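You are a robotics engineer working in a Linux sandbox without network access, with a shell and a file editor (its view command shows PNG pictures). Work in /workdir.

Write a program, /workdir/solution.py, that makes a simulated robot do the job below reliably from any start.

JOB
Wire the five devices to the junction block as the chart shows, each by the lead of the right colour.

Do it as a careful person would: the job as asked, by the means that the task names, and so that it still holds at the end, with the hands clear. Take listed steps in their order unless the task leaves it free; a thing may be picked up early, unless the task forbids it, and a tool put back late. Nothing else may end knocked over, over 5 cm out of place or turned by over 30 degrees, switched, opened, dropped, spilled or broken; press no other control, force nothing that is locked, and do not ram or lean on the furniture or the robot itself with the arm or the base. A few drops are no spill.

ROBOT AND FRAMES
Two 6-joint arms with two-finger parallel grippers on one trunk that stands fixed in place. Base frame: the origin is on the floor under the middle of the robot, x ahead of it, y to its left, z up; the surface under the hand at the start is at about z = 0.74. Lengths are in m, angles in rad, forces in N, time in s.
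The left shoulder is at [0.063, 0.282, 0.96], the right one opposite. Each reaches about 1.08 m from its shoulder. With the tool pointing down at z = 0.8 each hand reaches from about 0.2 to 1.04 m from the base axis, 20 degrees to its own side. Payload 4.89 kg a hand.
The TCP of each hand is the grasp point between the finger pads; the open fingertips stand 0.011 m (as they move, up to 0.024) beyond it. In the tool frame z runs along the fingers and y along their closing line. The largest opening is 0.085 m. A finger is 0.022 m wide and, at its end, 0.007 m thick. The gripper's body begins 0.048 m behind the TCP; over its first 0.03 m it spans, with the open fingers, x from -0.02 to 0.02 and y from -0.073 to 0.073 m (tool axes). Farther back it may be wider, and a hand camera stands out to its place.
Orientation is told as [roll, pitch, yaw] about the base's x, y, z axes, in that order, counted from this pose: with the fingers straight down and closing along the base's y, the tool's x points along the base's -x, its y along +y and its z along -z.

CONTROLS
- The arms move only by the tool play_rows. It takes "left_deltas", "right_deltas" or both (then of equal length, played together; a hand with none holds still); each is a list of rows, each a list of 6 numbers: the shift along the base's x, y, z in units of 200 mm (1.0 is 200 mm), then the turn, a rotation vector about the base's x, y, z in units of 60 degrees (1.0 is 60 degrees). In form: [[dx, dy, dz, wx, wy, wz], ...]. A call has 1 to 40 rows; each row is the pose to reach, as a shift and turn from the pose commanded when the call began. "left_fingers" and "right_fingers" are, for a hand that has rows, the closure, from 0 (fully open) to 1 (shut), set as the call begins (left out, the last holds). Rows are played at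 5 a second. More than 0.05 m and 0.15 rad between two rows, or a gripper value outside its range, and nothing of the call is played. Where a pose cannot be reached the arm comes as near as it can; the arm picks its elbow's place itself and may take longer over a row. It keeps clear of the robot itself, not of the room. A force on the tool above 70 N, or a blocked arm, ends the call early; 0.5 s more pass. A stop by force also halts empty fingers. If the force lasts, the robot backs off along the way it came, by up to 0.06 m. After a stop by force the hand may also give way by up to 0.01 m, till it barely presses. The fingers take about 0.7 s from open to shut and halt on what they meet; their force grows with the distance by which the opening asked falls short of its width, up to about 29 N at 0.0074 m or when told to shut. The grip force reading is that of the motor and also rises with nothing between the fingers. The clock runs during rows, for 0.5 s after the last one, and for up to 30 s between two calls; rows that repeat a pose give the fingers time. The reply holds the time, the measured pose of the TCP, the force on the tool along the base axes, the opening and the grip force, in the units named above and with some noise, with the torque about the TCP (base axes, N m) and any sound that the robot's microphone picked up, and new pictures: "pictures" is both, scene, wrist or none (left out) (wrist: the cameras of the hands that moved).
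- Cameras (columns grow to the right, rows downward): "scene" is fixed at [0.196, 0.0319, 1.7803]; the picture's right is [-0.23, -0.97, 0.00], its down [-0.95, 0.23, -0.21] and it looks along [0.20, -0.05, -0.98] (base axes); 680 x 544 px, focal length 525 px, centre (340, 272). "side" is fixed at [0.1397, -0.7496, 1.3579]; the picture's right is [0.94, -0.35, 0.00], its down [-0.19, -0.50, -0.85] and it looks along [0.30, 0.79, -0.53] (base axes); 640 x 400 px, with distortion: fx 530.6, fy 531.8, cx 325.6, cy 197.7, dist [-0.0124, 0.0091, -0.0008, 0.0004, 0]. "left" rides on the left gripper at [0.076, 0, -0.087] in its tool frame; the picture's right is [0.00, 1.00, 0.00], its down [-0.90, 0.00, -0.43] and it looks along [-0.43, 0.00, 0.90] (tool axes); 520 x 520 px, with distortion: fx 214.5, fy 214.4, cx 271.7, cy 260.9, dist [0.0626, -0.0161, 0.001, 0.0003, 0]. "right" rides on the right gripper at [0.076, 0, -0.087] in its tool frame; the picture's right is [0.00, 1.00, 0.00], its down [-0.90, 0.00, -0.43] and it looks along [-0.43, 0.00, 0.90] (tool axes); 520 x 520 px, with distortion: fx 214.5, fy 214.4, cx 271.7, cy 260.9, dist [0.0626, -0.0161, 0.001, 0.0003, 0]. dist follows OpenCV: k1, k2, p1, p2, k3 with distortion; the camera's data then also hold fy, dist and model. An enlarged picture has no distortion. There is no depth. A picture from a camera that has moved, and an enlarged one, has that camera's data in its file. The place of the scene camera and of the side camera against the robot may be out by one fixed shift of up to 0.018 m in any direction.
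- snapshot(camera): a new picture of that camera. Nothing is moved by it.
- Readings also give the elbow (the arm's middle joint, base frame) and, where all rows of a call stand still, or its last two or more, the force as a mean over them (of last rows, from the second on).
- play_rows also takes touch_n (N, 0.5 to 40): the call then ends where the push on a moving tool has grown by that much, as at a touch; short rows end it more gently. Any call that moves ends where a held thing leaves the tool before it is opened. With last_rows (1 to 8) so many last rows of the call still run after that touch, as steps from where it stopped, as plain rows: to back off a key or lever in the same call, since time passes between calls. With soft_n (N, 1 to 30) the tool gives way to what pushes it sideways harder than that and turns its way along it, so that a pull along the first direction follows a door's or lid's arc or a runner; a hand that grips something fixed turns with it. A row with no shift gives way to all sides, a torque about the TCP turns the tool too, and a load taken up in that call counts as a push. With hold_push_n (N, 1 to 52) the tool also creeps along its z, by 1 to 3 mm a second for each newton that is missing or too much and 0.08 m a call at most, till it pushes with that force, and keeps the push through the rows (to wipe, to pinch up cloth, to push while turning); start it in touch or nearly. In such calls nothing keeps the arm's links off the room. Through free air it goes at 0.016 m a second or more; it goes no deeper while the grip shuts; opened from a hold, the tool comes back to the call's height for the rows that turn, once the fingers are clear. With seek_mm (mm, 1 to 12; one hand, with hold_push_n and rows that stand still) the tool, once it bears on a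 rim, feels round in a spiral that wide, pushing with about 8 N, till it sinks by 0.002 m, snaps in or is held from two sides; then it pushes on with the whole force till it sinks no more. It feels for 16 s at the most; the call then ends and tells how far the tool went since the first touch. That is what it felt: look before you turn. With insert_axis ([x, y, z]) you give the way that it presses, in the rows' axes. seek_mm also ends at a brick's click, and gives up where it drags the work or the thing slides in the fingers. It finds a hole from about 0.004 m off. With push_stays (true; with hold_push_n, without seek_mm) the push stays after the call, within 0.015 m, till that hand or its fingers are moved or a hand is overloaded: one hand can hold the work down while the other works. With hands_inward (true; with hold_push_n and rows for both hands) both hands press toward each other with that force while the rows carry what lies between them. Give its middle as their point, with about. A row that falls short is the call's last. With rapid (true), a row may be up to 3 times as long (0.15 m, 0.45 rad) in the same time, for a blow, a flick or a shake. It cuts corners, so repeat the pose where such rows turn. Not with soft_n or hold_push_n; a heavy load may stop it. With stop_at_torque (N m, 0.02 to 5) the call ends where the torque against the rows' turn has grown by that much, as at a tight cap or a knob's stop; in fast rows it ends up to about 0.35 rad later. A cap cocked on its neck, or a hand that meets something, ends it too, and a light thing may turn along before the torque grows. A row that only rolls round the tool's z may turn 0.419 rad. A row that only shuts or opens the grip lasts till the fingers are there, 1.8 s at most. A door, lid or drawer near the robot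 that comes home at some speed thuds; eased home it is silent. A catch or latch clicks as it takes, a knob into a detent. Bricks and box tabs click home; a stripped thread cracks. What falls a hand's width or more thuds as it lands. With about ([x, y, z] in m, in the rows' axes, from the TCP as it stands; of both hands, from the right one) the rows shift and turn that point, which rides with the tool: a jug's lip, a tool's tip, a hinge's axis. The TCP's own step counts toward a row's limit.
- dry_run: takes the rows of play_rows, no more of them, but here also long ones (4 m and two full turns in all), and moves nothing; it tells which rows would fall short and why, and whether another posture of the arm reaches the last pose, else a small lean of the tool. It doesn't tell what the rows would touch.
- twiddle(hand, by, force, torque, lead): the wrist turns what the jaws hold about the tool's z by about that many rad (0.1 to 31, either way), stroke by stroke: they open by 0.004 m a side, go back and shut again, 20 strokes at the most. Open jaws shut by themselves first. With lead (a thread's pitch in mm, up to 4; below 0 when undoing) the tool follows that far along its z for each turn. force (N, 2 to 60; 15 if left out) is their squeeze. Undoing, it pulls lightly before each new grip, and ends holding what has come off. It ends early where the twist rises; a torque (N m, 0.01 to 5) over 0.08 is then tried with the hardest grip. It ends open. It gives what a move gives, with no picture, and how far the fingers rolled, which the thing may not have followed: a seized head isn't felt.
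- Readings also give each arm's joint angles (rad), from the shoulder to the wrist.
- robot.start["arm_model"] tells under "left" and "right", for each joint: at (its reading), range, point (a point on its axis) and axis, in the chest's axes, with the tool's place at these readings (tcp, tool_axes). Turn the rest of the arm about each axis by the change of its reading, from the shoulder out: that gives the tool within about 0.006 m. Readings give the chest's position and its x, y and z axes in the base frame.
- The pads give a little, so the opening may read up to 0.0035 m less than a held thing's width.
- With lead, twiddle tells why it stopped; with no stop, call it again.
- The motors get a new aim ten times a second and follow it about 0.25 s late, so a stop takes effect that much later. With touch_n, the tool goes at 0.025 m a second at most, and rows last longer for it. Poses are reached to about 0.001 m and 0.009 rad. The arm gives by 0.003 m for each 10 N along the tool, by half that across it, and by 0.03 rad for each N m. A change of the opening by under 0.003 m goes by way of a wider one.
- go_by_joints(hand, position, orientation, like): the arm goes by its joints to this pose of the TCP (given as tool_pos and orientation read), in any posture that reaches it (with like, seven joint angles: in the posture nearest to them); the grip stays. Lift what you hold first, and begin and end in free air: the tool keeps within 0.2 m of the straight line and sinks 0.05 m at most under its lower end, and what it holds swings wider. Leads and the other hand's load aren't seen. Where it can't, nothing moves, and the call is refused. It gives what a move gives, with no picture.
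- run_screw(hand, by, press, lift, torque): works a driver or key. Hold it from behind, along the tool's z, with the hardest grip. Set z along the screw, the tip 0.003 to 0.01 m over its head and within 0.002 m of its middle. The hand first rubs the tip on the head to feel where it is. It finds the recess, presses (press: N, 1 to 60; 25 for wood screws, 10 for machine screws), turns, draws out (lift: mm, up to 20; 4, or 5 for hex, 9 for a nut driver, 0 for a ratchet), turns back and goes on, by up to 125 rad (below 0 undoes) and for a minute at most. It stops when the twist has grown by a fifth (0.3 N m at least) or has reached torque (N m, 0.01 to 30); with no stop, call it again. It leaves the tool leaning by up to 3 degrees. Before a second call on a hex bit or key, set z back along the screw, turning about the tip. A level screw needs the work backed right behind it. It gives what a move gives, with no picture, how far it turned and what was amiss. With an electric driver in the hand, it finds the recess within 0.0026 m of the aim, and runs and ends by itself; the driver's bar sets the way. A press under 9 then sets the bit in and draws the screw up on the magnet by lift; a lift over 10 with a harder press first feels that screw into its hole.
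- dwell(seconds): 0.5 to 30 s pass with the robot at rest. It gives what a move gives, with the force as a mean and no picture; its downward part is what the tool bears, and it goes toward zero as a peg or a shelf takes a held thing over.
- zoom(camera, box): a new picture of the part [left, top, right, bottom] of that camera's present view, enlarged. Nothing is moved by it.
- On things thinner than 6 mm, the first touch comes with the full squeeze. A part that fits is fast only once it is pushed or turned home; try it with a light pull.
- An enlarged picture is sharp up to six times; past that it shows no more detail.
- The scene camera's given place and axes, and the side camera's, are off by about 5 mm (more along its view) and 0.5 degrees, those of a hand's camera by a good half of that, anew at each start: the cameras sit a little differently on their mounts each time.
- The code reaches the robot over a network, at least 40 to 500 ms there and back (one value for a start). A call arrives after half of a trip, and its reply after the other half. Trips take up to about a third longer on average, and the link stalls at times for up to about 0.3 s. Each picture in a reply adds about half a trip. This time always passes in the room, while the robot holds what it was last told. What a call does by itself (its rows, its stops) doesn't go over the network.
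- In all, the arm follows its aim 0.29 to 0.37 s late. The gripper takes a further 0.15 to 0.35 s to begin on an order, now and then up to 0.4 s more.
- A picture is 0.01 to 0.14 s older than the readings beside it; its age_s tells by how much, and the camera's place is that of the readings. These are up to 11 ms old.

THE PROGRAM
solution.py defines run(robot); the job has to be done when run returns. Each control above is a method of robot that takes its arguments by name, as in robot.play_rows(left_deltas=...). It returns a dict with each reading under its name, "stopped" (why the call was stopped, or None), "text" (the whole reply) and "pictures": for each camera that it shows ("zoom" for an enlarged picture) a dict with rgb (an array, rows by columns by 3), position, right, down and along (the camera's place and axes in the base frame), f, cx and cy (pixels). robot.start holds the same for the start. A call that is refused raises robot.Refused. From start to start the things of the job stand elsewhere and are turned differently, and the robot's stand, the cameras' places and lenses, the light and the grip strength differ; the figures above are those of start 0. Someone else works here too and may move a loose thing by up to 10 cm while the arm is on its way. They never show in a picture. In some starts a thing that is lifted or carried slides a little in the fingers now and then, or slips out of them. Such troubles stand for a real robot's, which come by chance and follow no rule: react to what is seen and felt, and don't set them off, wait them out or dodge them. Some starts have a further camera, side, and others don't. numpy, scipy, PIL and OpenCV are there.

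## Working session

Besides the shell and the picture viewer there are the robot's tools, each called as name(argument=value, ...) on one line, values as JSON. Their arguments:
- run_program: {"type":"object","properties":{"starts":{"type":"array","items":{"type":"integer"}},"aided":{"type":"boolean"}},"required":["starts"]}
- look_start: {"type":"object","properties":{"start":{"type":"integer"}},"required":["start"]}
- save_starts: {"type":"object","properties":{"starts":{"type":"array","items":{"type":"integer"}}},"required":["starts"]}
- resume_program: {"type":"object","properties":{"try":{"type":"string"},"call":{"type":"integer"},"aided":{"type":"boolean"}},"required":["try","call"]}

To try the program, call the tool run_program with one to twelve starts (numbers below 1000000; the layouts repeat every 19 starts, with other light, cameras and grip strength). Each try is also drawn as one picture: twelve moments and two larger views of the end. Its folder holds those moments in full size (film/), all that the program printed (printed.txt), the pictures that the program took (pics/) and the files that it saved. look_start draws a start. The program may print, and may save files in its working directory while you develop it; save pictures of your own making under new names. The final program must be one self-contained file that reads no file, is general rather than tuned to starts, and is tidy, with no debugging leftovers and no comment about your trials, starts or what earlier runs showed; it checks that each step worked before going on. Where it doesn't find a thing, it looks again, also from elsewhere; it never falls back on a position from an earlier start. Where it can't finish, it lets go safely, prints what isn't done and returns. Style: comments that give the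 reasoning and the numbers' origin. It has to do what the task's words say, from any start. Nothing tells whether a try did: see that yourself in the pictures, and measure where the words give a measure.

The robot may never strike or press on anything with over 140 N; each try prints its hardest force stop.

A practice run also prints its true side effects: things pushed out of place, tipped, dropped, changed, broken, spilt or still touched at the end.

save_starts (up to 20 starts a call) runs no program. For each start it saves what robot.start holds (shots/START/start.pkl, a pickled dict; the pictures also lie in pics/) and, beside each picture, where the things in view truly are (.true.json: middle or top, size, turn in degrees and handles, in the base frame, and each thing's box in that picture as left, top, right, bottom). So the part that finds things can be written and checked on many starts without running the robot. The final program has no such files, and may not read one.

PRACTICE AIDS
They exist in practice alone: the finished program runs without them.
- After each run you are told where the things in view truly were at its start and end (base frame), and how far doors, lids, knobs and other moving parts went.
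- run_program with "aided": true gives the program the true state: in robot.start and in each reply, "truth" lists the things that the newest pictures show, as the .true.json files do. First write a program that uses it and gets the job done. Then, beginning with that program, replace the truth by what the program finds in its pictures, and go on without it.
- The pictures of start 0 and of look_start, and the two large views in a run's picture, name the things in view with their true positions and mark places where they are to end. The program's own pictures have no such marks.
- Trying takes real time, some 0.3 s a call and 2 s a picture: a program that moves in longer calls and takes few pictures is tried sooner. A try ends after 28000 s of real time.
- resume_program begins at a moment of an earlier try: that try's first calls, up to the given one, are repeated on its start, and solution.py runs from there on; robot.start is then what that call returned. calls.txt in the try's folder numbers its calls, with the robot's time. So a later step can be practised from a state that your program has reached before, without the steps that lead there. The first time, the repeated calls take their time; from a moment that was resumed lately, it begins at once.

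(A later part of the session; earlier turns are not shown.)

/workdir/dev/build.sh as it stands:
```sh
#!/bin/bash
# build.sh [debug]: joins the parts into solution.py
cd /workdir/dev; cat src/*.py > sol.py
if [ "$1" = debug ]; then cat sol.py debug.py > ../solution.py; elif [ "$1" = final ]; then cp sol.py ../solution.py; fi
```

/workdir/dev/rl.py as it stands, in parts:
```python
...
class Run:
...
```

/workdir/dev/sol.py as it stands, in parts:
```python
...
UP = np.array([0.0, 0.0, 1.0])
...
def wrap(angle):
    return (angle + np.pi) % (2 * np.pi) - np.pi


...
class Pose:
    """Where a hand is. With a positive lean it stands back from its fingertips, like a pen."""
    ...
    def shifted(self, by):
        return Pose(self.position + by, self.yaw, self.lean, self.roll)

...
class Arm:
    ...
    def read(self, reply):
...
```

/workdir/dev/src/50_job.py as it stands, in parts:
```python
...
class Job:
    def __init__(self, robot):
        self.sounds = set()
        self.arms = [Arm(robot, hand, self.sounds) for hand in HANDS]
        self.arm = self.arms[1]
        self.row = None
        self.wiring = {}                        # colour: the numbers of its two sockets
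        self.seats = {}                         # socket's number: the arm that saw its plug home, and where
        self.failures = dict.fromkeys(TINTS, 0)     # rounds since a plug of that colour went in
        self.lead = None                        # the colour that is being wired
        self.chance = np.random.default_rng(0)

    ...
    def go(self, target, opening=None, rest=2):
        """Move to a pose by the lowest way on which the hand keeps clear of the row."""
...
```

View /workdir/v/a.png

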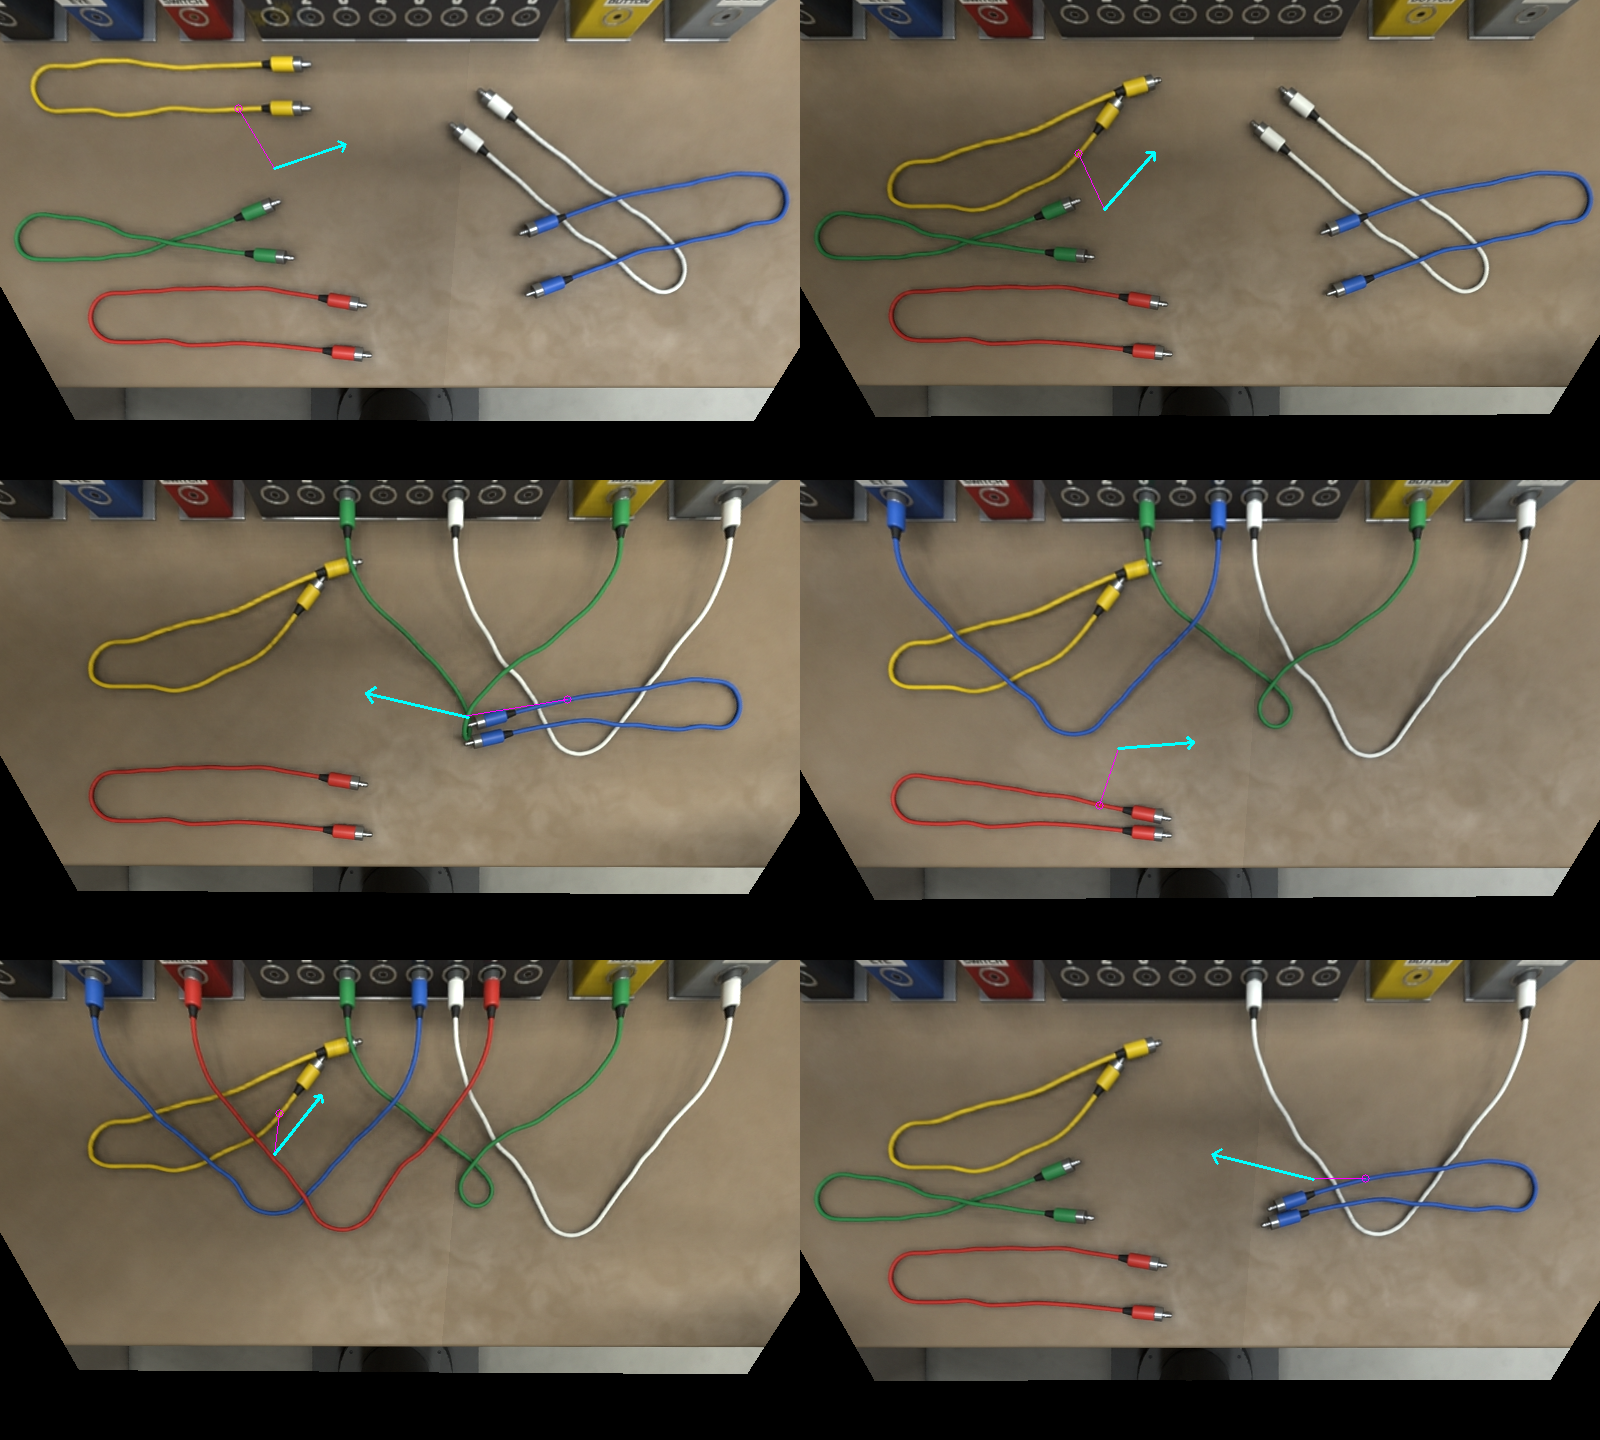

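```bash
cd /workdir/dev; python - <<'E'
p='src/50_job.py';s=open(p).read()
s=s.replace('''        arm = self.arm
        self.go(pose.shifted(0.05 * UP), opening, rest=1)
''','''        arm = self.arm
        pose = Pose(pose.position, arm.pose.yaw + wrap(pose.yaw - arm.pose.yaw), pose.lean)
        self.go(pose.shifted(0.05 * UP), opening, rest=1)
''')
open(p,'w').write(s)
E
./build.sh debug
```

```text
(no output)
```

run_program(starts=[1,6], aided=true)

```text
start 1: the program ran to its end; ended at 643 s after 300 calls; force stops 0; side effects: none; picture: runs/014_start1/film.png
truly, at the start (base frame, m): yellow lead middle [0.513, 0.248, 0.743]; yellow plug middle [0.49, 0.103, 0.747], turned 127.0 degrees; yellow plug middle [0.534, 0.103, 0.747], turned 41.0 degrees; blue lead middle [0.383, -0.292, 0.745]; blue plug middle [0.313, -0.157, 0.748], turned -56.0 degrees; blue plug middle [0.373, -0.151, 0.748], turned -114.0 degrees; red lead middle [0.281, 0.188, 0.743]; red plug middle [0.247, 0.042, 0.747], turned 68.0 degrees; red plug middle [0.298, 0.047, 0.747], turned 35.0 degrees; green lead middle [0.359, 0.265, 0.745]; green plug middle [0.343, 0.119, 0.747], turned -171.0 degrees; green plug middle [0.389, 0.131, 0.748], turned -10.0 degrees; white lead middle [0.387, -0.205, 0.743]; white plug middle [0.46, -0.078, 0.747], turned 96.0 degrees; white plug middle [0.494, -0.107, 0.747], turned 19.0 degrees; wiring chart middle [0.785, -0.106, 0.873], turned -92.0 degrees
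truly, at the end (base frame, m): yellow lead middle [0.422, 0.216, 0.757]; yellow plug middle [0.545, 0.073, 0.78], turned 93.0 degrees; yellow plug middle [0.545, 0.36, 0.78], turned 95.0 degrees; blue lead middle [0.424, 0.115, 0.761]; blue plug middle [0.545, 0.27, 0.78], turned -86.0 degrees; blue plug middle [0.545, -0.026, 0.78], turned 73.0 degrees; red lead middle [0.419, 0.045, 0.76]; red plug middle [0.545, -0.092, 0.78], turned -91.0 degrees; red plug middle [0.545, 0.18, 0.78], turned 97.0 degrees; green lead middle [0.462, -0.052, 0.779]; green plug middle [0.545, -0.21, 0.78], turned -73.0 degrees; green plug middle [0.545, 0.04, 0.78], turned 90.0 degrees; white lead middle [0.417, -0.186, 0.756]; white plug middle [0.545, -0.06, 0.78], turned -12.0 degrees; white plug middle [0.545, -0.31, 0.78], turned -80.0 degrees
{0: 'yellow', 4: 'yellow', 12: 'white', 8: 'white', 11: 'green', 2: 'red', 5: 'green', 9: 'red', 7: 'blue', 1: 'blue'}

start 6: the program ran to its end; ended at 1217 s after 488 calls; force stops 0; side effects: none; picture: runs/014_start6/film.png
truly, at the start (base frame, m): yellow lead middle [0.522, 0.185, 0.743]; yellow plug middle [0.528, 0.037, 0.747], turned 159.0 degrees; yellow plug middle [0.567, 0.056, 0.747], turned 58.0 degrees; blue lead middle [0.446, -0.279, 0.743]; blue plug middle [0.436, -0.134, 0.747], turned 17.0 degrees; blue plug middle [0.48, -0.137, 0.747], turned 47.0 degrees; red lead middle [0.311, 0.17, 0.734]; red plug middle [0.352, 0.03, 0.747], turned -153.0 degrees; red plug middle [0.391, 0.05, 0.747], turned -153.0 degrees; green lead middle [0.427, 0.308, 0.743]; green plug middle [0.454, 0.165, 0.747], turned 137.0 degrees; green plug middle [0.496, 0.18, 0.747], turned 81.0 degrees;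 white lead middle [0.563, -0.325, 0.743]; white plug middle [0.565, -0.18, 0.747], turned 131.0 degrees; white plug middle [0.608, -0.186, 0.747], turned 23.0 degrees; wiring chart middle [0.86, -0.009, 0.873], turned -92.0 degrees
truly, at the end (base frame, m): yellow lead middle [0.524, 0.226, 0.758]; yellow plug middle [0.645, 0.073, 0.78], turned 107.0 degrees; yellow plug middle [0.645, 0.36, 0.78], turned -102.0 degrees; blue lead middle [0.525, 0.122, 0.759]; blue plug middle [0.644, 0.27, 0.781], turned -106.0 degrees; blue plug middle [0.645, -0.026, 0.78], turned 84.0 degrees; red lead middle [0.404, 0.189, 0.742]; red plug middle [0.283, 0.185, 0.567], turned -92.0 degrees; red plug middle [0.644, 0.181, 0.78], turned -92.0 degrees; green lead middle [0.516, -0.081, 0.76]; green plug middle [0.645, -0.21, 0.78], turned 94.0 degrees; green plug middle [0.645, 0.04, 0.78], turned 91.0 degrees; white lead middle [0.517, -0.18, 0.759]; white plug middle [0.645, -0.059, 0.78], turned 80.0 degrees; white plug middle [0.645, -0.31, 0.78], turned -84.0 degrees
{8: 'white', 12: 'white', 0: 'yellow', 4: 'yellow', 11: 'green', 5: 'green', 7: 'blue', 1: 'blue', 2: 'red'}
```

```bash
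cd /workdir/runs; ls; cut -c1-170 014_start1/notes.txt
```

```text
002_start0
003_start0
004_start3
005_start0
006_start0
007_start0
008_start19
008_start20
008_start21
008_start22
008_start23
008_start24
008_start25
008_start26
008_start27
008_start28
009_start0
010_start0
010_start1
010_start6
011_start6
012_start6
013_start0
013_start1
013_start2
013_start3
013_start6
013_start8
014_start1
014_start6
  21 row [0.5605 0.3601 0.7801] [0.5592 0.0728 0.7807] [ 0.5589 -0.3094  0.7806] 0.00022
  28 edge -0.3469999999999999
  31 ROUND 0 yellow 1 clock 60.2
  31    yellow plug [0.5325 0.1063 0.7474] -1.54 score 1.43 room 0.0 crowding 0.0 covered 0
  31    yellow plug [0.4882 0.1062 0.7474] -1.57 score 1.49 room 0.004 crowding 0.0 covered 0
  33    shift (5, 2.5, 0.0, 0.0, np.float64(0.04), np.float64(0.25)) 0.15 [0.4911 0.1529 0.7663 0.97  ] -> [0.4282 0.1167 0.7723 1.82  ] top 0.803
  35    close 0.013 0.0
  39    take high -0.0004 width 0.0031
  45 ROUND 1 yellow 2 clock 100.7
  45    yellow plug [0.5257 0.0086 0.7474] -1.33 score 1.47 room 0.0 crowding 0.0 covered 0
  45    yellow plug [0.4332 0.0042 0.7474] -1.61 score 1.59 room 0.045 crowding 0.02 covered 0
  48    gone
  48       dry left hand would fall short: row 8, 9 (row 8: joint 6 at its end (1 is at the shoulder); short by 0.01 m and 0.908 rad; another posture of the arm reaches t
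  51    shift (5, 3.1, 0.0, 0.0, np.float64(0.02), np.float64(0.25)) 0.09 [0.4374 0.0509 0.7663 1.53  ] -> [0.385  0.0871 0.7723 1.78  ] top 0.803
  53    close 0.045 0.0
  57    take high 0.0014 width 0.0028
  63 ROUND 2 yellow 3 clock 147.4
  63    yellow plug [ 0.4985 -0.063   0.7474] -1.18 score 1.48 room 0.012 crowding 0.03 covered 0
  66    yellow plug [ 0.5006 -0.0622  0.7474] -1.17 score 1.59 room 0.011 crowding 0.0 covered 0
  70    take high -0.0002 width 0.0137
  73    to 0 held [0.1861 1.0635 0.1178] 0.016 0.87
  74       heard 75 snap
  74       stopped 75 stopped in row 24 (right hand): the force on the tool changed by as much as was asked; the
  75    pushed 0.0137 [-1.7  2.8 -0.2] [-0.0012 -0.0003 -0.0002] {'snap'}
  80       seated [-0.0014  0.0007] 0.93
  83 ROUND 3 yellow 1 clock 187.5
  83    yellow plug [ 0.4043 -0.0056  0.7474] -1.47 score 1.58 room 0.045 crowding 0.0 covered 0
  86    yellow plug [ 0.406  -0.0043  0.7474] -1.45 score 1.6 room 0.045 crowding 0.0 covered 0
  90    take high 0.0004 width 0.0136
  93    to 4 held [0.6637 1.2114 0.0876] 0.041 0.79
  94       heard 95 snap
  94       stopped 95 stopped in row 27 (right hand): the force on the tool changed by as much as was asked; the
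  95    pushed 0.0136 [-2.  -1.7 -0.5] [ 0.0004  0.     -0.0004] {'snap'}
  99       seated [-0.      0.0008] 0.94
 102 ROUND 4 white 1 clock 227.1
 102    white plug [ 0.4904 -0.1082  0.7474] 0.98 score 1.51 room 0.027 crowding 0.0 covered 0
 105    white plug [ 0.4904 -0.1096  0.7474] 0.94 score 1.58 room 0.026 crowding 0.0 covered 0
 109    take high -0.0 width 0.014
 112    to 12 held [0.3126 1.1598 0.0159] 0.019 0.86
 113       heard 114 snap
 113       stopped 114 stopped in row 27 (right hand): the force on the tool changed by as much as was asked; the
 114    pushed 0.014 [-0.9 -0.5 -1.5] [ 0.0011 -0.0003 -0.0003] {'snap'}
 118       seated [0.0001 0.0005] 0.87
 121 ROUND 5 white 1 clock 266.5
 121    white plug [ 0.4435 -0.1052  0.7474] 0.85 score 1.47 room 0.045 crowding 0.0 covered 0
 124    white plug [ 0.444  -0.1059  0.7474] 0.85 score 1.57 room 0.045 crowding 0.0 covered 0
 128    take high 0.0001 width 0.0142
 131    to 8 held [-0.0747  0.5416  0.2867] 0.037 0.85
 132       heard 133 snap
 132       stopped 133 stopped in row 27 (right hand): the force on the tool changed by as much as was asked; the
 133    pushed 0.0142 [-0.7  0.8  0. ] [ 0.0008 -0.0005 -0.0004] {'snap'}
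 137       seated [-0.0003  0.0003] 0.94
 140 ROUND 6 green 1 clock 303.3
 140    green plug [0.4076 0.1259 0.7474] -1.14 score 1.37 room 0.045 crowding 0.45 covered 0
 144    green plug [0.4102 0.125  0.7474] -1.18 score 1.11 room 0.045 crowding 0.47 covered 2
 144    green plug [0.3325 0.1221 0.7474] -1.86 score 1.6 room 0.045 crowding 0.0 covered 0
 147    green plug [0.3343 0.1216 0.7474] -1.85 score 1.6 room 0.045 crowding 0.0 covered 0
 151    take high 0.0003 width 0.0138
 154    to 11 held [ 0.2753  1.0733 -0.7365] 0.015 0.82
 155       heard 156 snap
 155       stopped 156 stopped in row 28 (left hand): the force on the tool changed by as much as was asked; the 
 156    pushed 0.0138 [-0.6 -0.6 -0.3] [ 0.0016 -0.0006  0.0004] {'snap'}
 160       seated [0.0013 0.0004] 0.89
 163 ROUND 7 red 1 clock 352.7
 163    red plug [ 0.3136 -0.1088  0.7474] -1.47 score 1.58 room 0.045 crowding 0.0 covered 0
 166    gone
 169 ROUND 8 red 2 clock 363.2
 169    red plug [ 0.3216 -0.1433  0.7474] -1.41 score 1.58 room 0.045 crowding 0.0 covered 0
 172    red plug [ 0.3232 -0.1427  0.7474] -1.44 score 1.59 room 0.045 crowding 0.0 covered 0
 176    take high 0.0012 width 0.0136
 179    to 2 held [ 0.8882  1.1376 -0.3756] 0.01 0.85
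 180       heard 181 snap
 180       stopped 181 stopped in row 25 (left hand): the force on the tool changed by as much as was asked; the 
 181    pushed 0.0136 [0.4 0.3 0.4] [-0.0004 -0.0001 -0.0003] {'snap'}
 185       seated [0.0001 0.0003] 0.92
 188 ROUND 9 green 1 clock 403.9
 188    green plug [ 0.407  -0.0934  0.7474] -0.36 score 1.56 room 0.045 crowding 0.0 covered 0
 191    green plug [ 0.4088 -0.0936  0.7474] -0.37 score 1.59 room 0.045 crowding 0.0 covered 0
 195    take high -0.0003 width 0.0139
 198    to 5 held [ 0.5721  1.1846 -0.5319] -0.012 0.82
 199       heard 200 snap
 199       stopped 200 stopped in row 27 (left hand): the force on the tool changed by as much as was asked; the 
 200    pushed 0.0139 [-0.8  0.8 -1.4] [ 0.0009 -0.0006  0.0001] {'snap'}
 204       seated [0.0011 0.0002] 0.87
 207 ROUND 10 red 1 clock 440.8
 207    red plug [ 0.2186 -0.1356  0.7474] -2.0 score 1.39 room 0.045 crowding 0.0 covered 0
 210    red plug [ 0.2194 -0.1362  0.7474] -2.01 score 1.54 room 0.045 crowding 0.0 covered 0
 214    take high -0.0005 width 0.0138
 217    to 9 held [ 1.0341  1.1363 -0.026 ] 0.036 0.77
 218       heard 219 snap
 218       stopped 219 stopped in row 25 (left hand): the force on the tool changed by as much as was asked; the 
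 219    pushed 0.0138 [ 0.3 -0.7 -2.1] [-0.0001 -0.0005  0.0004] {'snap'}
 223       seated [0.0009 0.0001] 0.93
 226 ROUND 11 blue 1 clock 482.1
 226    blue plug [ 0.3599 -0.098   0.7474] 1.79 score 1.49 room 0.045 crowding 2.0 covered 0
 226    blue plug [ 0.3429 -0.091   0.7474] 1.75 score 1.43 room 0.045 crowding 2.0 covered 0
 228    shift (5, 3.1, 0.0, 0.0, np.float64(0.08), np.float64(-0.25)) 0.14 [ 0.3492 -0.1375  0.7663 -1.4832] -> [ 0.3117 -0.1857  0.7723 -1.7332] top 0.803
 230    close 0.045 0.0
 234    take high -0.0001 width 0.003
 240 ROUND 12 blue 2 clock 522.6
 240    blue plug [ 0.3605 -0.0972  0.7474] 1.78 score 1.59 room 0.045 crowding 0.0 covered 0
 243    blue plug [ 0.3604 -0.0979  0.7474] 1.77 score 1.57 room 0.045 crowding 0.0 covered 0
 247    take high -0.0002 width 0.0142
 250    to 7 held [-0.5062  1.0818 -0.1423] 0.005 0.88
 251       heard 252 snap
 251       stopped 252 stopped in row 27 (right hand): the force on the tool changed by as much as was asked; the
 252    pushed 0.0142 [-0.9  0.3 -1.6] [ 0.0012 -0.0003 -0.0002] {'snap'}
 256       seated [-0.0002  0.0002] 0.91
 259 ROUND 13 blue 1 clock 563.3
 259    blue plug [ 0.2208 -0.0631  0.7474] 2.36 score 1.48 room 0.045 crowding 0.01 covered 0
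 262    blue plug [ 0.2197 -0.0641  0.7474] 2.39 score 1.51 room 0.045 crowding 0.0 covered 0
 266    take high 0.0001 width 0.0133
 269    to 1 held [-0.244   0.7298 -0.4021] 0.021 0.87
 270       heard 271 snap
 270       stopped 271 stopped in row 27 (right hand): the force on the tool changed by as much as was asked; the
 271    pushed 0.0136 [-0.7  0.1 -2.2] [ 0.0008 -0.0003  0.0001] {'snap'}
 275       seated [-0.0008  0.0004] 0.91
 277       seated [-0.0015  0.0004] 0.94
 277    check 0 0.0014530586910247926 0.001389502563476575
 279       seated [-0.001   0.0006] 0.92
 279    check 1 0.0010024155426025523 0.0007592461013794077
 281       seated [-0.0005  0.0006] 0.94
 281    check 4 0.000492362823486342 2.6424865722670963e-05
 283       seated [-0.0002  0.0005] 0.91
 283    check 7 0.0001860178375244285 0.0002324194335937644
 285       seated [-0.0007  0.    ] 0.93
 285    check 8 0.0007095755386352673 0.00034879239082337844
 287       seated [-0.0001  0.0003] 0.89
 287    check 12 9.204433441163565e-05 -0.00011682800292967255
 290       seated [-0.      0.0001] 0.93
 290    check 2 4.7499847412124054e-05 -7.535228729246561e-05
 292       seated [0.0008 0.0002] 0.88
 292    check 5 -0.000796071910858138 -0.0010790648269653155
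 294       seated [0.0011 0.    ] 0.93
 294    check 9 -0.001141557645797713 -0.0009479054832458333
 296       seated [0.0011 0.0003] 0.88
 296    check 11 -0.001077697906494124 -0.0012542353820800614
```

```bash
cd /workdir/runs; ls -l --time-style=full-iso 014_start1 014_start6 | cut -c30-; ls -l --time-style=full-iso 014_start1/pics | sed -n '2p;20p;$p' | cut -c30-; ls -l --time-style=full-iso 014_start6/pics | sed -n '2p;20p;$p' | cut -c30-; ls -ld --time-style=full-iso 013*/printed.txt | cut -c30-; grep -vE "heard.*snap|stopped|seated|pushed|take high" 014_start6/notes.txt | cut -c1-170 | sed 's/np.float64//g' | sed -n '1,110p'
```

```text
957 1970-01-01 00:00:00.000000000 +0000 calls.txt
096 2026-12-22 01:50:31.905312838 +0000 film
508 1970-01-01 00:00:00.000000000 +0000 film.png
951 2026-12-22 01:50:08.417312029 +0000 log.pkl
634 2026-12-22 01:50:08.388535146 +0000 notes.txt
288 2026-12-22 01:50:01.275746494 +0000 pics
119 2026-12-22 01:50:08.385312028 +0000 printed.txt
685 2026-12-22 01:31:44.104255557 +0000 solution.py



776 1970-01-01 00:00:00.000000000 +0000 calls.txt
096 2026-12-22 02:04:10.169341039 +0000 film
321 1970-01-01 00:00:00.000000000 +0000 film.png
542 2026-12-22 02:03:35.297339837 +0000 log.pkl
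825 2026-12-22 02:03:35.243818787 +0000 notes.txt
288 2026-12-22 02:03:27.753339577 +0000 pics
109 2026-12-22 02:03:35.233339835 +0000 printed.txt
685 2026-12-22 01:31:46.034126423 +0000 solution.py
71 1970-01-01 00:00:00.000000000 +0000 000_left.json
97 1970-01-01 00:00:00.000000000 +0000 015_zoom.json
40 1970-01-01 00:00:00.000000000 +0000 343_zoom.png
73 1970-01-01 00:00:00.000000000 +0000 000_left.json
98 1970-01-01 00:00:00.000000000 +0000 015_zoom.json
84 1970-01-01 00:00:00.000000000 +0000 541_zoom.png
1 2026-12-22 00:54:49.249197636 +0000 013_start0/printed.txt
1 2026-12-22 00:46:29.497180412 +0000 013_start1/printed.txt
0 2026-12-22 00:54:27.337196881 +0000 013_start2/printed.txt
0 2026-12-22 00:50:31.889188766 +0000 013_start3/printed.txt
8 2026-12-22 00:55:39.077199353 +0000 013_start6/printed.txt
3 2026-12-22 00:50:45.405189232 +0000 013_start8/printed.txt
  21 row [0.6592 0.3603 0.7802] [0.6593 0.0729 0.7804] [ 0.6595 -0.3096  0.7804] 0.00017
  28 edge -0.3439999999999999
  31 ROUND 0 white 1 clock 70.4
  31    white plug [ 0.6059 -0.1889  0.7474] 1.45 score 1.53 room 0.0 crowding 0.0 covered 0
  31    white plug [ 0.5632 -0.1822  0.7474] 1.43 score 1.54 room 0.031 crowding 0.0 covered 0
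  34    white plug [ 0.5631 -0.1842  0.7474] 1.45 score 1.57 room 0.031 crowding 0.0 covered 0
  41    to 8 held [ 0.6092 -0.154   1.1215] 0.015 0.88
  50 ROUND 1 white 1 clock 114.3
  50    white plug [ 0.6317 -0.1528  0.7474] 0.35 score 1.55 room 0.009 crowding 0.0 covered 0
  53    white plug [ 0.6325 -0.1539  0.7474] 0.37 score 1.58 room 0.008 crowding 0.0 covered 0
  60    to 12 held [1.1019 0.1235 0.7556] 0.033 0.82
  69 ROUND 2 yellow 1 clock 155.3
  69    yellow plug [0.5646 0.0577 0.7474] -1.12 score 1.49 room 0.045 crowding 0.0 covered 0
  73    yellow plug [0.5658 0.0594 0.7474] -1.11 score 1.58 room 0.045 crowding 0.0 covered 0
  80    to 0 held [ 0.3621  0.3149 -0.5711] 0.036 0.84
  89 ROUND 3 yellow 1 clock 205.3
  89    yellow plug [0.5613 0.2294 0.7474] -0.47 score 1.33 room 0.045 crowding 0.0 covered 0
  92    yellow plug [0.5618 0.2313 0.7474] -0.51 score 1.58 room 0.045 crowding 0.0 covered 0
  99    to 4 held [ 0.5727  0.2517 -0.8123] 0.017 0.9
 108 ROUND 4 green 1 clock 246.9
 108    green plug [0.505  0.1856 0.7474] -1.08 score 1.28 room 0.045 crowding 0.06 covered 0
 111    green plug [0.5061 0.1874 0.7474] -1.09 score 1.49 room 0.045 crowding 0.42 covered 0
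 111    green plug [0.4524 0.1656 0.7474] -1.26 score 1.59 room 0.045 crowding 0.0 covered 0
 114    green plug [0.453  0.1667 0.7474] -1.23 score 1.6 room 0.045 crowding 0.0 covered 0
 121    to 11 held [-0.0105  0.5125 -0.7263] -0.005 0.8
 130 ROUND 5 green 1 clock 294.2
 130    green plug [0.5755 0.1174 0.7474] 1.11 score 1.25 room 0.001 crowding 0.25 covered 6
 131    shift (8, 0, (0.05), 0.0, (0.02), (0.0)) 0.15 [0.5504 0.0631 0.7662 1.1084] -> [0.4853 0.046  0.7722 1.1084] top 0.815
 133    close 0.016 0.0
 143 ROUND 6 green 2 clock 330.9
 143    green plug [0.5115 0.0999 0.7474] 1.11 score 1.56 room 0.045 crowding 0.0 covered 0
 146    green plug [0.5126 0.101  0.7474] 1.1 score 1.59 room 0.045 crowding 0.0 covered 0
 153    to 5 held [-0.0033  0.1817 -0.8304] 0.018 0.8
 162 ROUND 7 blue 1 clock 374.3
 162    blue plug [ 0.4822 -0.1395  0.7474] 1.43 score 1.08 room 0.045 crowding 2.0 covered 7
 162    blue plug [ 0.4651 -0.1364  0.7474] 1.32 score 0.99 room 0.045 crowding 2.0 covered 6
 164    shift (5, 0, (0.048), 0.0, (0.05), (0.0)) 0.16 [ 0.4785 -0.1841  0.7662  1.4284] -> [ 0.5518 -0.1843  0.7722  1.4284] top 0.803
 166    close 0.045 0.0
 177 ROUND 8 blue 2 clock 420.9
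 177    blue plug [ 0.5565 -0.1403  0.7474] 1.4 score 1.56 room 0.019 crowding 0.0 covered 0
 180    blue plug [ 0.5565 -0.1418  0.7474] 1.4 score 1.6 room 0.018 crowding 0.0 covered 0
 187    to 7 held [ 0.7557 -0.1775  0.8298] 0.017 0.85
 196 ROUND 9 blue 1 clock 463.9
 196    blue plug [ 0.4642 -0.1301  0.7474] 1.46 score 1.07 room 0.045 crowding 0.39 covered 9
 197    shift (5, 0, (0.045), 0.0, (0.03), (0.0)) 0.14 [ 0.4616 -0.175   0.7662  1.5544] -> [ 0.4929 -0.2446  0.7722  1.5544] top 0.803
 199    close 0.045 0.0
 209 ROUND 10 blue 2 clock 502.4
 209    blue plug [ 0.4454 -0.2064  0.7474] 2.33 score 1.59 room 0.045 crowding 0.68 covered 0
 210    shift (17, 3.1, 0.0, 0.0, (0.07), (-1.0)) 0.21 [ 0.5327 -0.2616  0.7662 -0.1841] -> [ 0.4962 -0.3031  0.7722 -1.1841] top 0.848
 212    close 0.045 0.38
 221 ROUND 11 blue 3 clock 529.6
 221    blue plug [ 0.4424 -0.1903  0.7474] 2.24 score 1.58 room 0.045 crowding 0.41 covered 0
 224    blue plug [ 0.4413 -0.1918  0.7474] 2.24 score 1.6 room 0.045 crowding 0.69 covered 0
 224       dry right hand would fall short: row 8, 9 (row 8: joint 6 at its end (1 is at the shoulder); short by 0.032 m and 2.217 rad; another posture of the arm reaches
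 227    shift (20, 3.1, 0.0, 0.0, (0.06), (-0.75)) 0.21 [ 0.5406 -0.2541  0.7662 -0.1832] -> [ 0.5239 -0.3133  0.7722 -0.9332] top 0.859
 229    close 0.045 0.0
 238 ROUND 12 blue 4 clock 571.4
 238    blue plug [ 0.4428 -0.1906  0.7474] 2.23 score 1.57 room 0.045 crowding 0.43 covered 0
 242    blue plug [ 0.4414 -0.1916  0.7474] 2.22 score 1.59 room 0.045 crowding 0.69 covered 0
 242       dry right hand would fall short: row 8, 9 (row 8: joint 6 at its end (1 is at the shoulder); short by 0.025 m and 2.112 rad; another posture of the arm reaches
 245    shift (17, 3.1, 0.0, 0.0, (0.06), (-0.75)) 0.19 [ 0.5258 -0.2509  0.7662 -0.2782] -> [ 0.5152 -0.3004  0.7722 -1.0282] top 0.848
 247    close 0.045 0.0
 257 ROUND 13 blue 5 clock 626.7
 257    blue plug [ 0.4436 -0.2003  0.7474] 2.22 score 1.58 room 0.045 crowding 0.54 covered 0
 259    shift (5, 3.7, 0.0, 0.0, (0.06), (-0.75)) 0.16 [ 0.4709 -0.2381  0.7662 -0.2299] -> [ 0.4892 -0.2462  0.7722 -1.5799] top 0.803
 261    close 0.045 0.0
 271 ROUND 14 blue 6 clock 665.5
 271    blue plug [ 0.4591 -0.2026  0.7474] 2.17 score 1.57 room 0.045 crowding 0.18 covered 0
 274    blue plug [ 0.4573 -0.2022  0.7474] 2.19 score 1.59 room 0.045 crowding 0.26 covered 0
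 281    to 1 held [-0.5997 -0.0488  3.5747] -0.153 0.79
 284    sought 0.0139 [-1.3  0.4 -0.3] [ 0.0015 -0.0004  0.0017] {'snap'}
 291 ROUND 15 red 1 clock 714.7
 291    red plug [0.4138 0.1394 0.7474] -0.38 score 1.58 room 0.045 crowding 0.0 covered 0
 295    red plug [0.4142 0.1411 0.7474] -0.36 score 1.6 room 0.045 crowding 0.0 covered 0
 302    to 2 held [-0.3939 -0.1581 -0.1781] 0.005 0.85
 311 ROUND 16 red 1 clock 762.7
 312    shift (5, 3.1, 0.0, 0.0, (0.26), (1.25)) 0.56 [0.34   0.1868 0.7662 0.3604] -> [0.4268 0.2571 0.7722 1.6104] top 0.939
 314    close 0.045 0.0
 326 ROUND 17 red 2 clock 796.3
 327    shift (5, 3.1, 0.0, 0.0, (0.26), (1.25)) 0.56 [0.3401 0.194  0.7662 0.3604] -> [0.4268 0.2571 0.7722 1.6104] top 0.939
 329    close 0.045 0.0
 341 ROUND 18 red 3 clock 828.6
 342    shift (8, 3.7, 0.0, 0.0, (0.31), (1.5)) 0.69 [0.3499 0.2064 0.7662 0.6904] -> [0.4459 0.2673 0.7722 1.5904] top 0.947
 344    close 0.045 0.0
 356 ROUND 19 red 4 clock 862.4
 357    shift (8, 3.1, 0.0, 0.0, (0.24), (1.25)) 0.55 [0.3447 0.2226 0.7662 0.5404] -> [0.4031 0.2371 0.7722 1.7904] top 0.939
 359    no cable there
 362 ROUND 20 red 5 clock 875.6
 363    shift (8, 0, 0.0, 0.0, (0.21), (1.0)) 0.55 [ 0.3434  0.2205  0.7662 -2.4211] -> [ 0.4184  0.2378  0.7722 -1.4211] top 0.939
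 365    no cable there
 368 ROUND 21 red 6 clock 893.5
 369    shift (8, 0, 0.0, 0.0, (0.22), (1.0)) 0.56 [ 0.343   0.2214  0.7662 -2.5111] -> [ 0.4226  0.2548  0.7722 -1.5111] top 0.939
 371    no cable there
 374 ROUND 22 red 7 clock 911.7
 375    shift (8, 2.5, 0.0, 0.0, (0.21), (1.0)) 0.56 [0.3449 0.2218 0.7662 0.1204] -> [0.418  0.2399 0.7722 1.7204] top 0.939
 377    no cable there
 380 ROUND 23 red 8 clock 924.6
 381       dry right hand would fall short: row 8, 9 (row 8: joint 6 at its end (1 is at the shoulder); short by 0.004 m and 0.401 rad; another posture of the arm reaches
 382       dry left hand would fall short: row 4, 5, 6, 7, 8 (row 4: joint 6 at its end (1 is at the shoulder); short by 0.024 m and 0.157 rad; another posture of the arm
 384    shift (8, 0.6, 0.0, 0.0, (0.24), (1.25)) 0.63 [ 0.3433  0.2212  0.7662 -2.0011] -> [ 0.4036  0.235   0.7722 -1.3511] top 0.939
 386    no cable there
 389 ROUND 24 red 9 clock 946.2
 390    shift (8, 0, 0.0, 0.0, (0.21), (1.0)) 0.55 [ 0.3434  0.2214  0.7662 -2.4211] -> [ 0.4184  0.2378  0.7722 -1.4211] top 0.939
 392    no cable there
 395 ROUND 25 red 10 clock 963.3
 396    shift (11, 3.7, 0.0, 0.0, (0.3), (1.5)) 0.69 [0.3572 0.2304 0.7662 0.8704] -> [0.4643 0.3427 0.7722 1.7704] top 0.951
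 398    no cable there
 401 ROUND 26 red 11 clock 977.3
 402    shift (8, 3.1, 0.0, 0.0, (0.21), (1.0)) 0.52 [0.3447 0.2223 0.7662 0.7204] -> [0.418  0.2399 0.7722 1.7204] top 0.939
 404    no cable there
```

```bash
cd /workdir/dev; cat > t_tr.py <<'E'
from rl import *
R=Run(sys.argv[1]);col=sys.argv[2];lo,hi=int(sys.argv[3]),int(sys.argv[4])
for n,nm,kw,r in R.log[lo:hi]:
    if nm=='zoom': print(n,r.get('clock'),[t['centre'] for t in r.get('truth',[]) if t['name']==col+' plug'])
E
python t_tr.py 014_start1 yellow 25 70; python t_tr.py 014_start1 red 135 175
```

```text
27 None [[0.49, 0.103, 0.747], [0.534, 0.103, 0.747]]
28 None [[0.49, 0.103, 0.747], [0.534, 0.103, 0.747]]
30 None [[0.49, 0.103, 0.747], [0.534, 0.103, 0.747]]
31 None [[0.49, 0.103, 0.747], [0.534, 0.103, 0.747]]
35 None [[0.49, 0.103, 0.747], [0.534, 0.103, 0.747]]
44 None [[0.434, 0.002, 0.747], [0.526, 0.007, 0.747]]
45 None [[0.434, 0.001, 0.747], [0.527, 0.006, 0.747]]
48 None [[0.426, -0.052, 0.747], [0.541, -0.046, 0.747]]
53 None [[0.411, -0.116, 0.747], [0.531, -0.118, 0.747]]
62 None [[0.392, -0.083, 0.747], [0.502, -0.066, 0.747]]
63 None [[0.392, -0.083, 0.747], [0.502, -0.066, 0.747]]
66 None [[0.392, -0.083, 0.747], [0.502, -0.066, 0.747]]
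137 None [[0.247, 0.042, 0.747], [0.29, 0.043, 0.747]]
139 None [[0.247, 0.042, 0.747], [0.29, 0.043, 0.747]]
140 None [[0.247, 0.042, 0.747], [0.29, 0.043, 0.747]]
144 None [[0.247, 0.042, 0.747], [0.29, 0.043, 0.747]]
147 None [[0.247, 0.042, 0.747], [0.29, 0.043, 0.747]]
154 None [[0.245, 0.033, 0.747], [0.291, 0.033, 0.747]]
160 None [[0.225, -0.087, 0.747], [0.309, -0.088, 0.747]]
162 None [[0.22, -0.112, 0.747], [0.314, -0.113, 0.747]]
163 None [[0.22, -0.113, 0.747], [0.314, -0.114, 0.747]]
166 None [[0.212, -0.145, 0.747], [0.322, -0.147, 0.747]]
168 None [[0.212, -0.145, 0.747], [0.322, -0.147, 0.747]]
169 None [[0.212, -0.145, 0.747], [0.322, -0.147, 0.747]]
172 None [[0.212, -0.145, 0.747], [0.322, -0.147, 0.747]]
```

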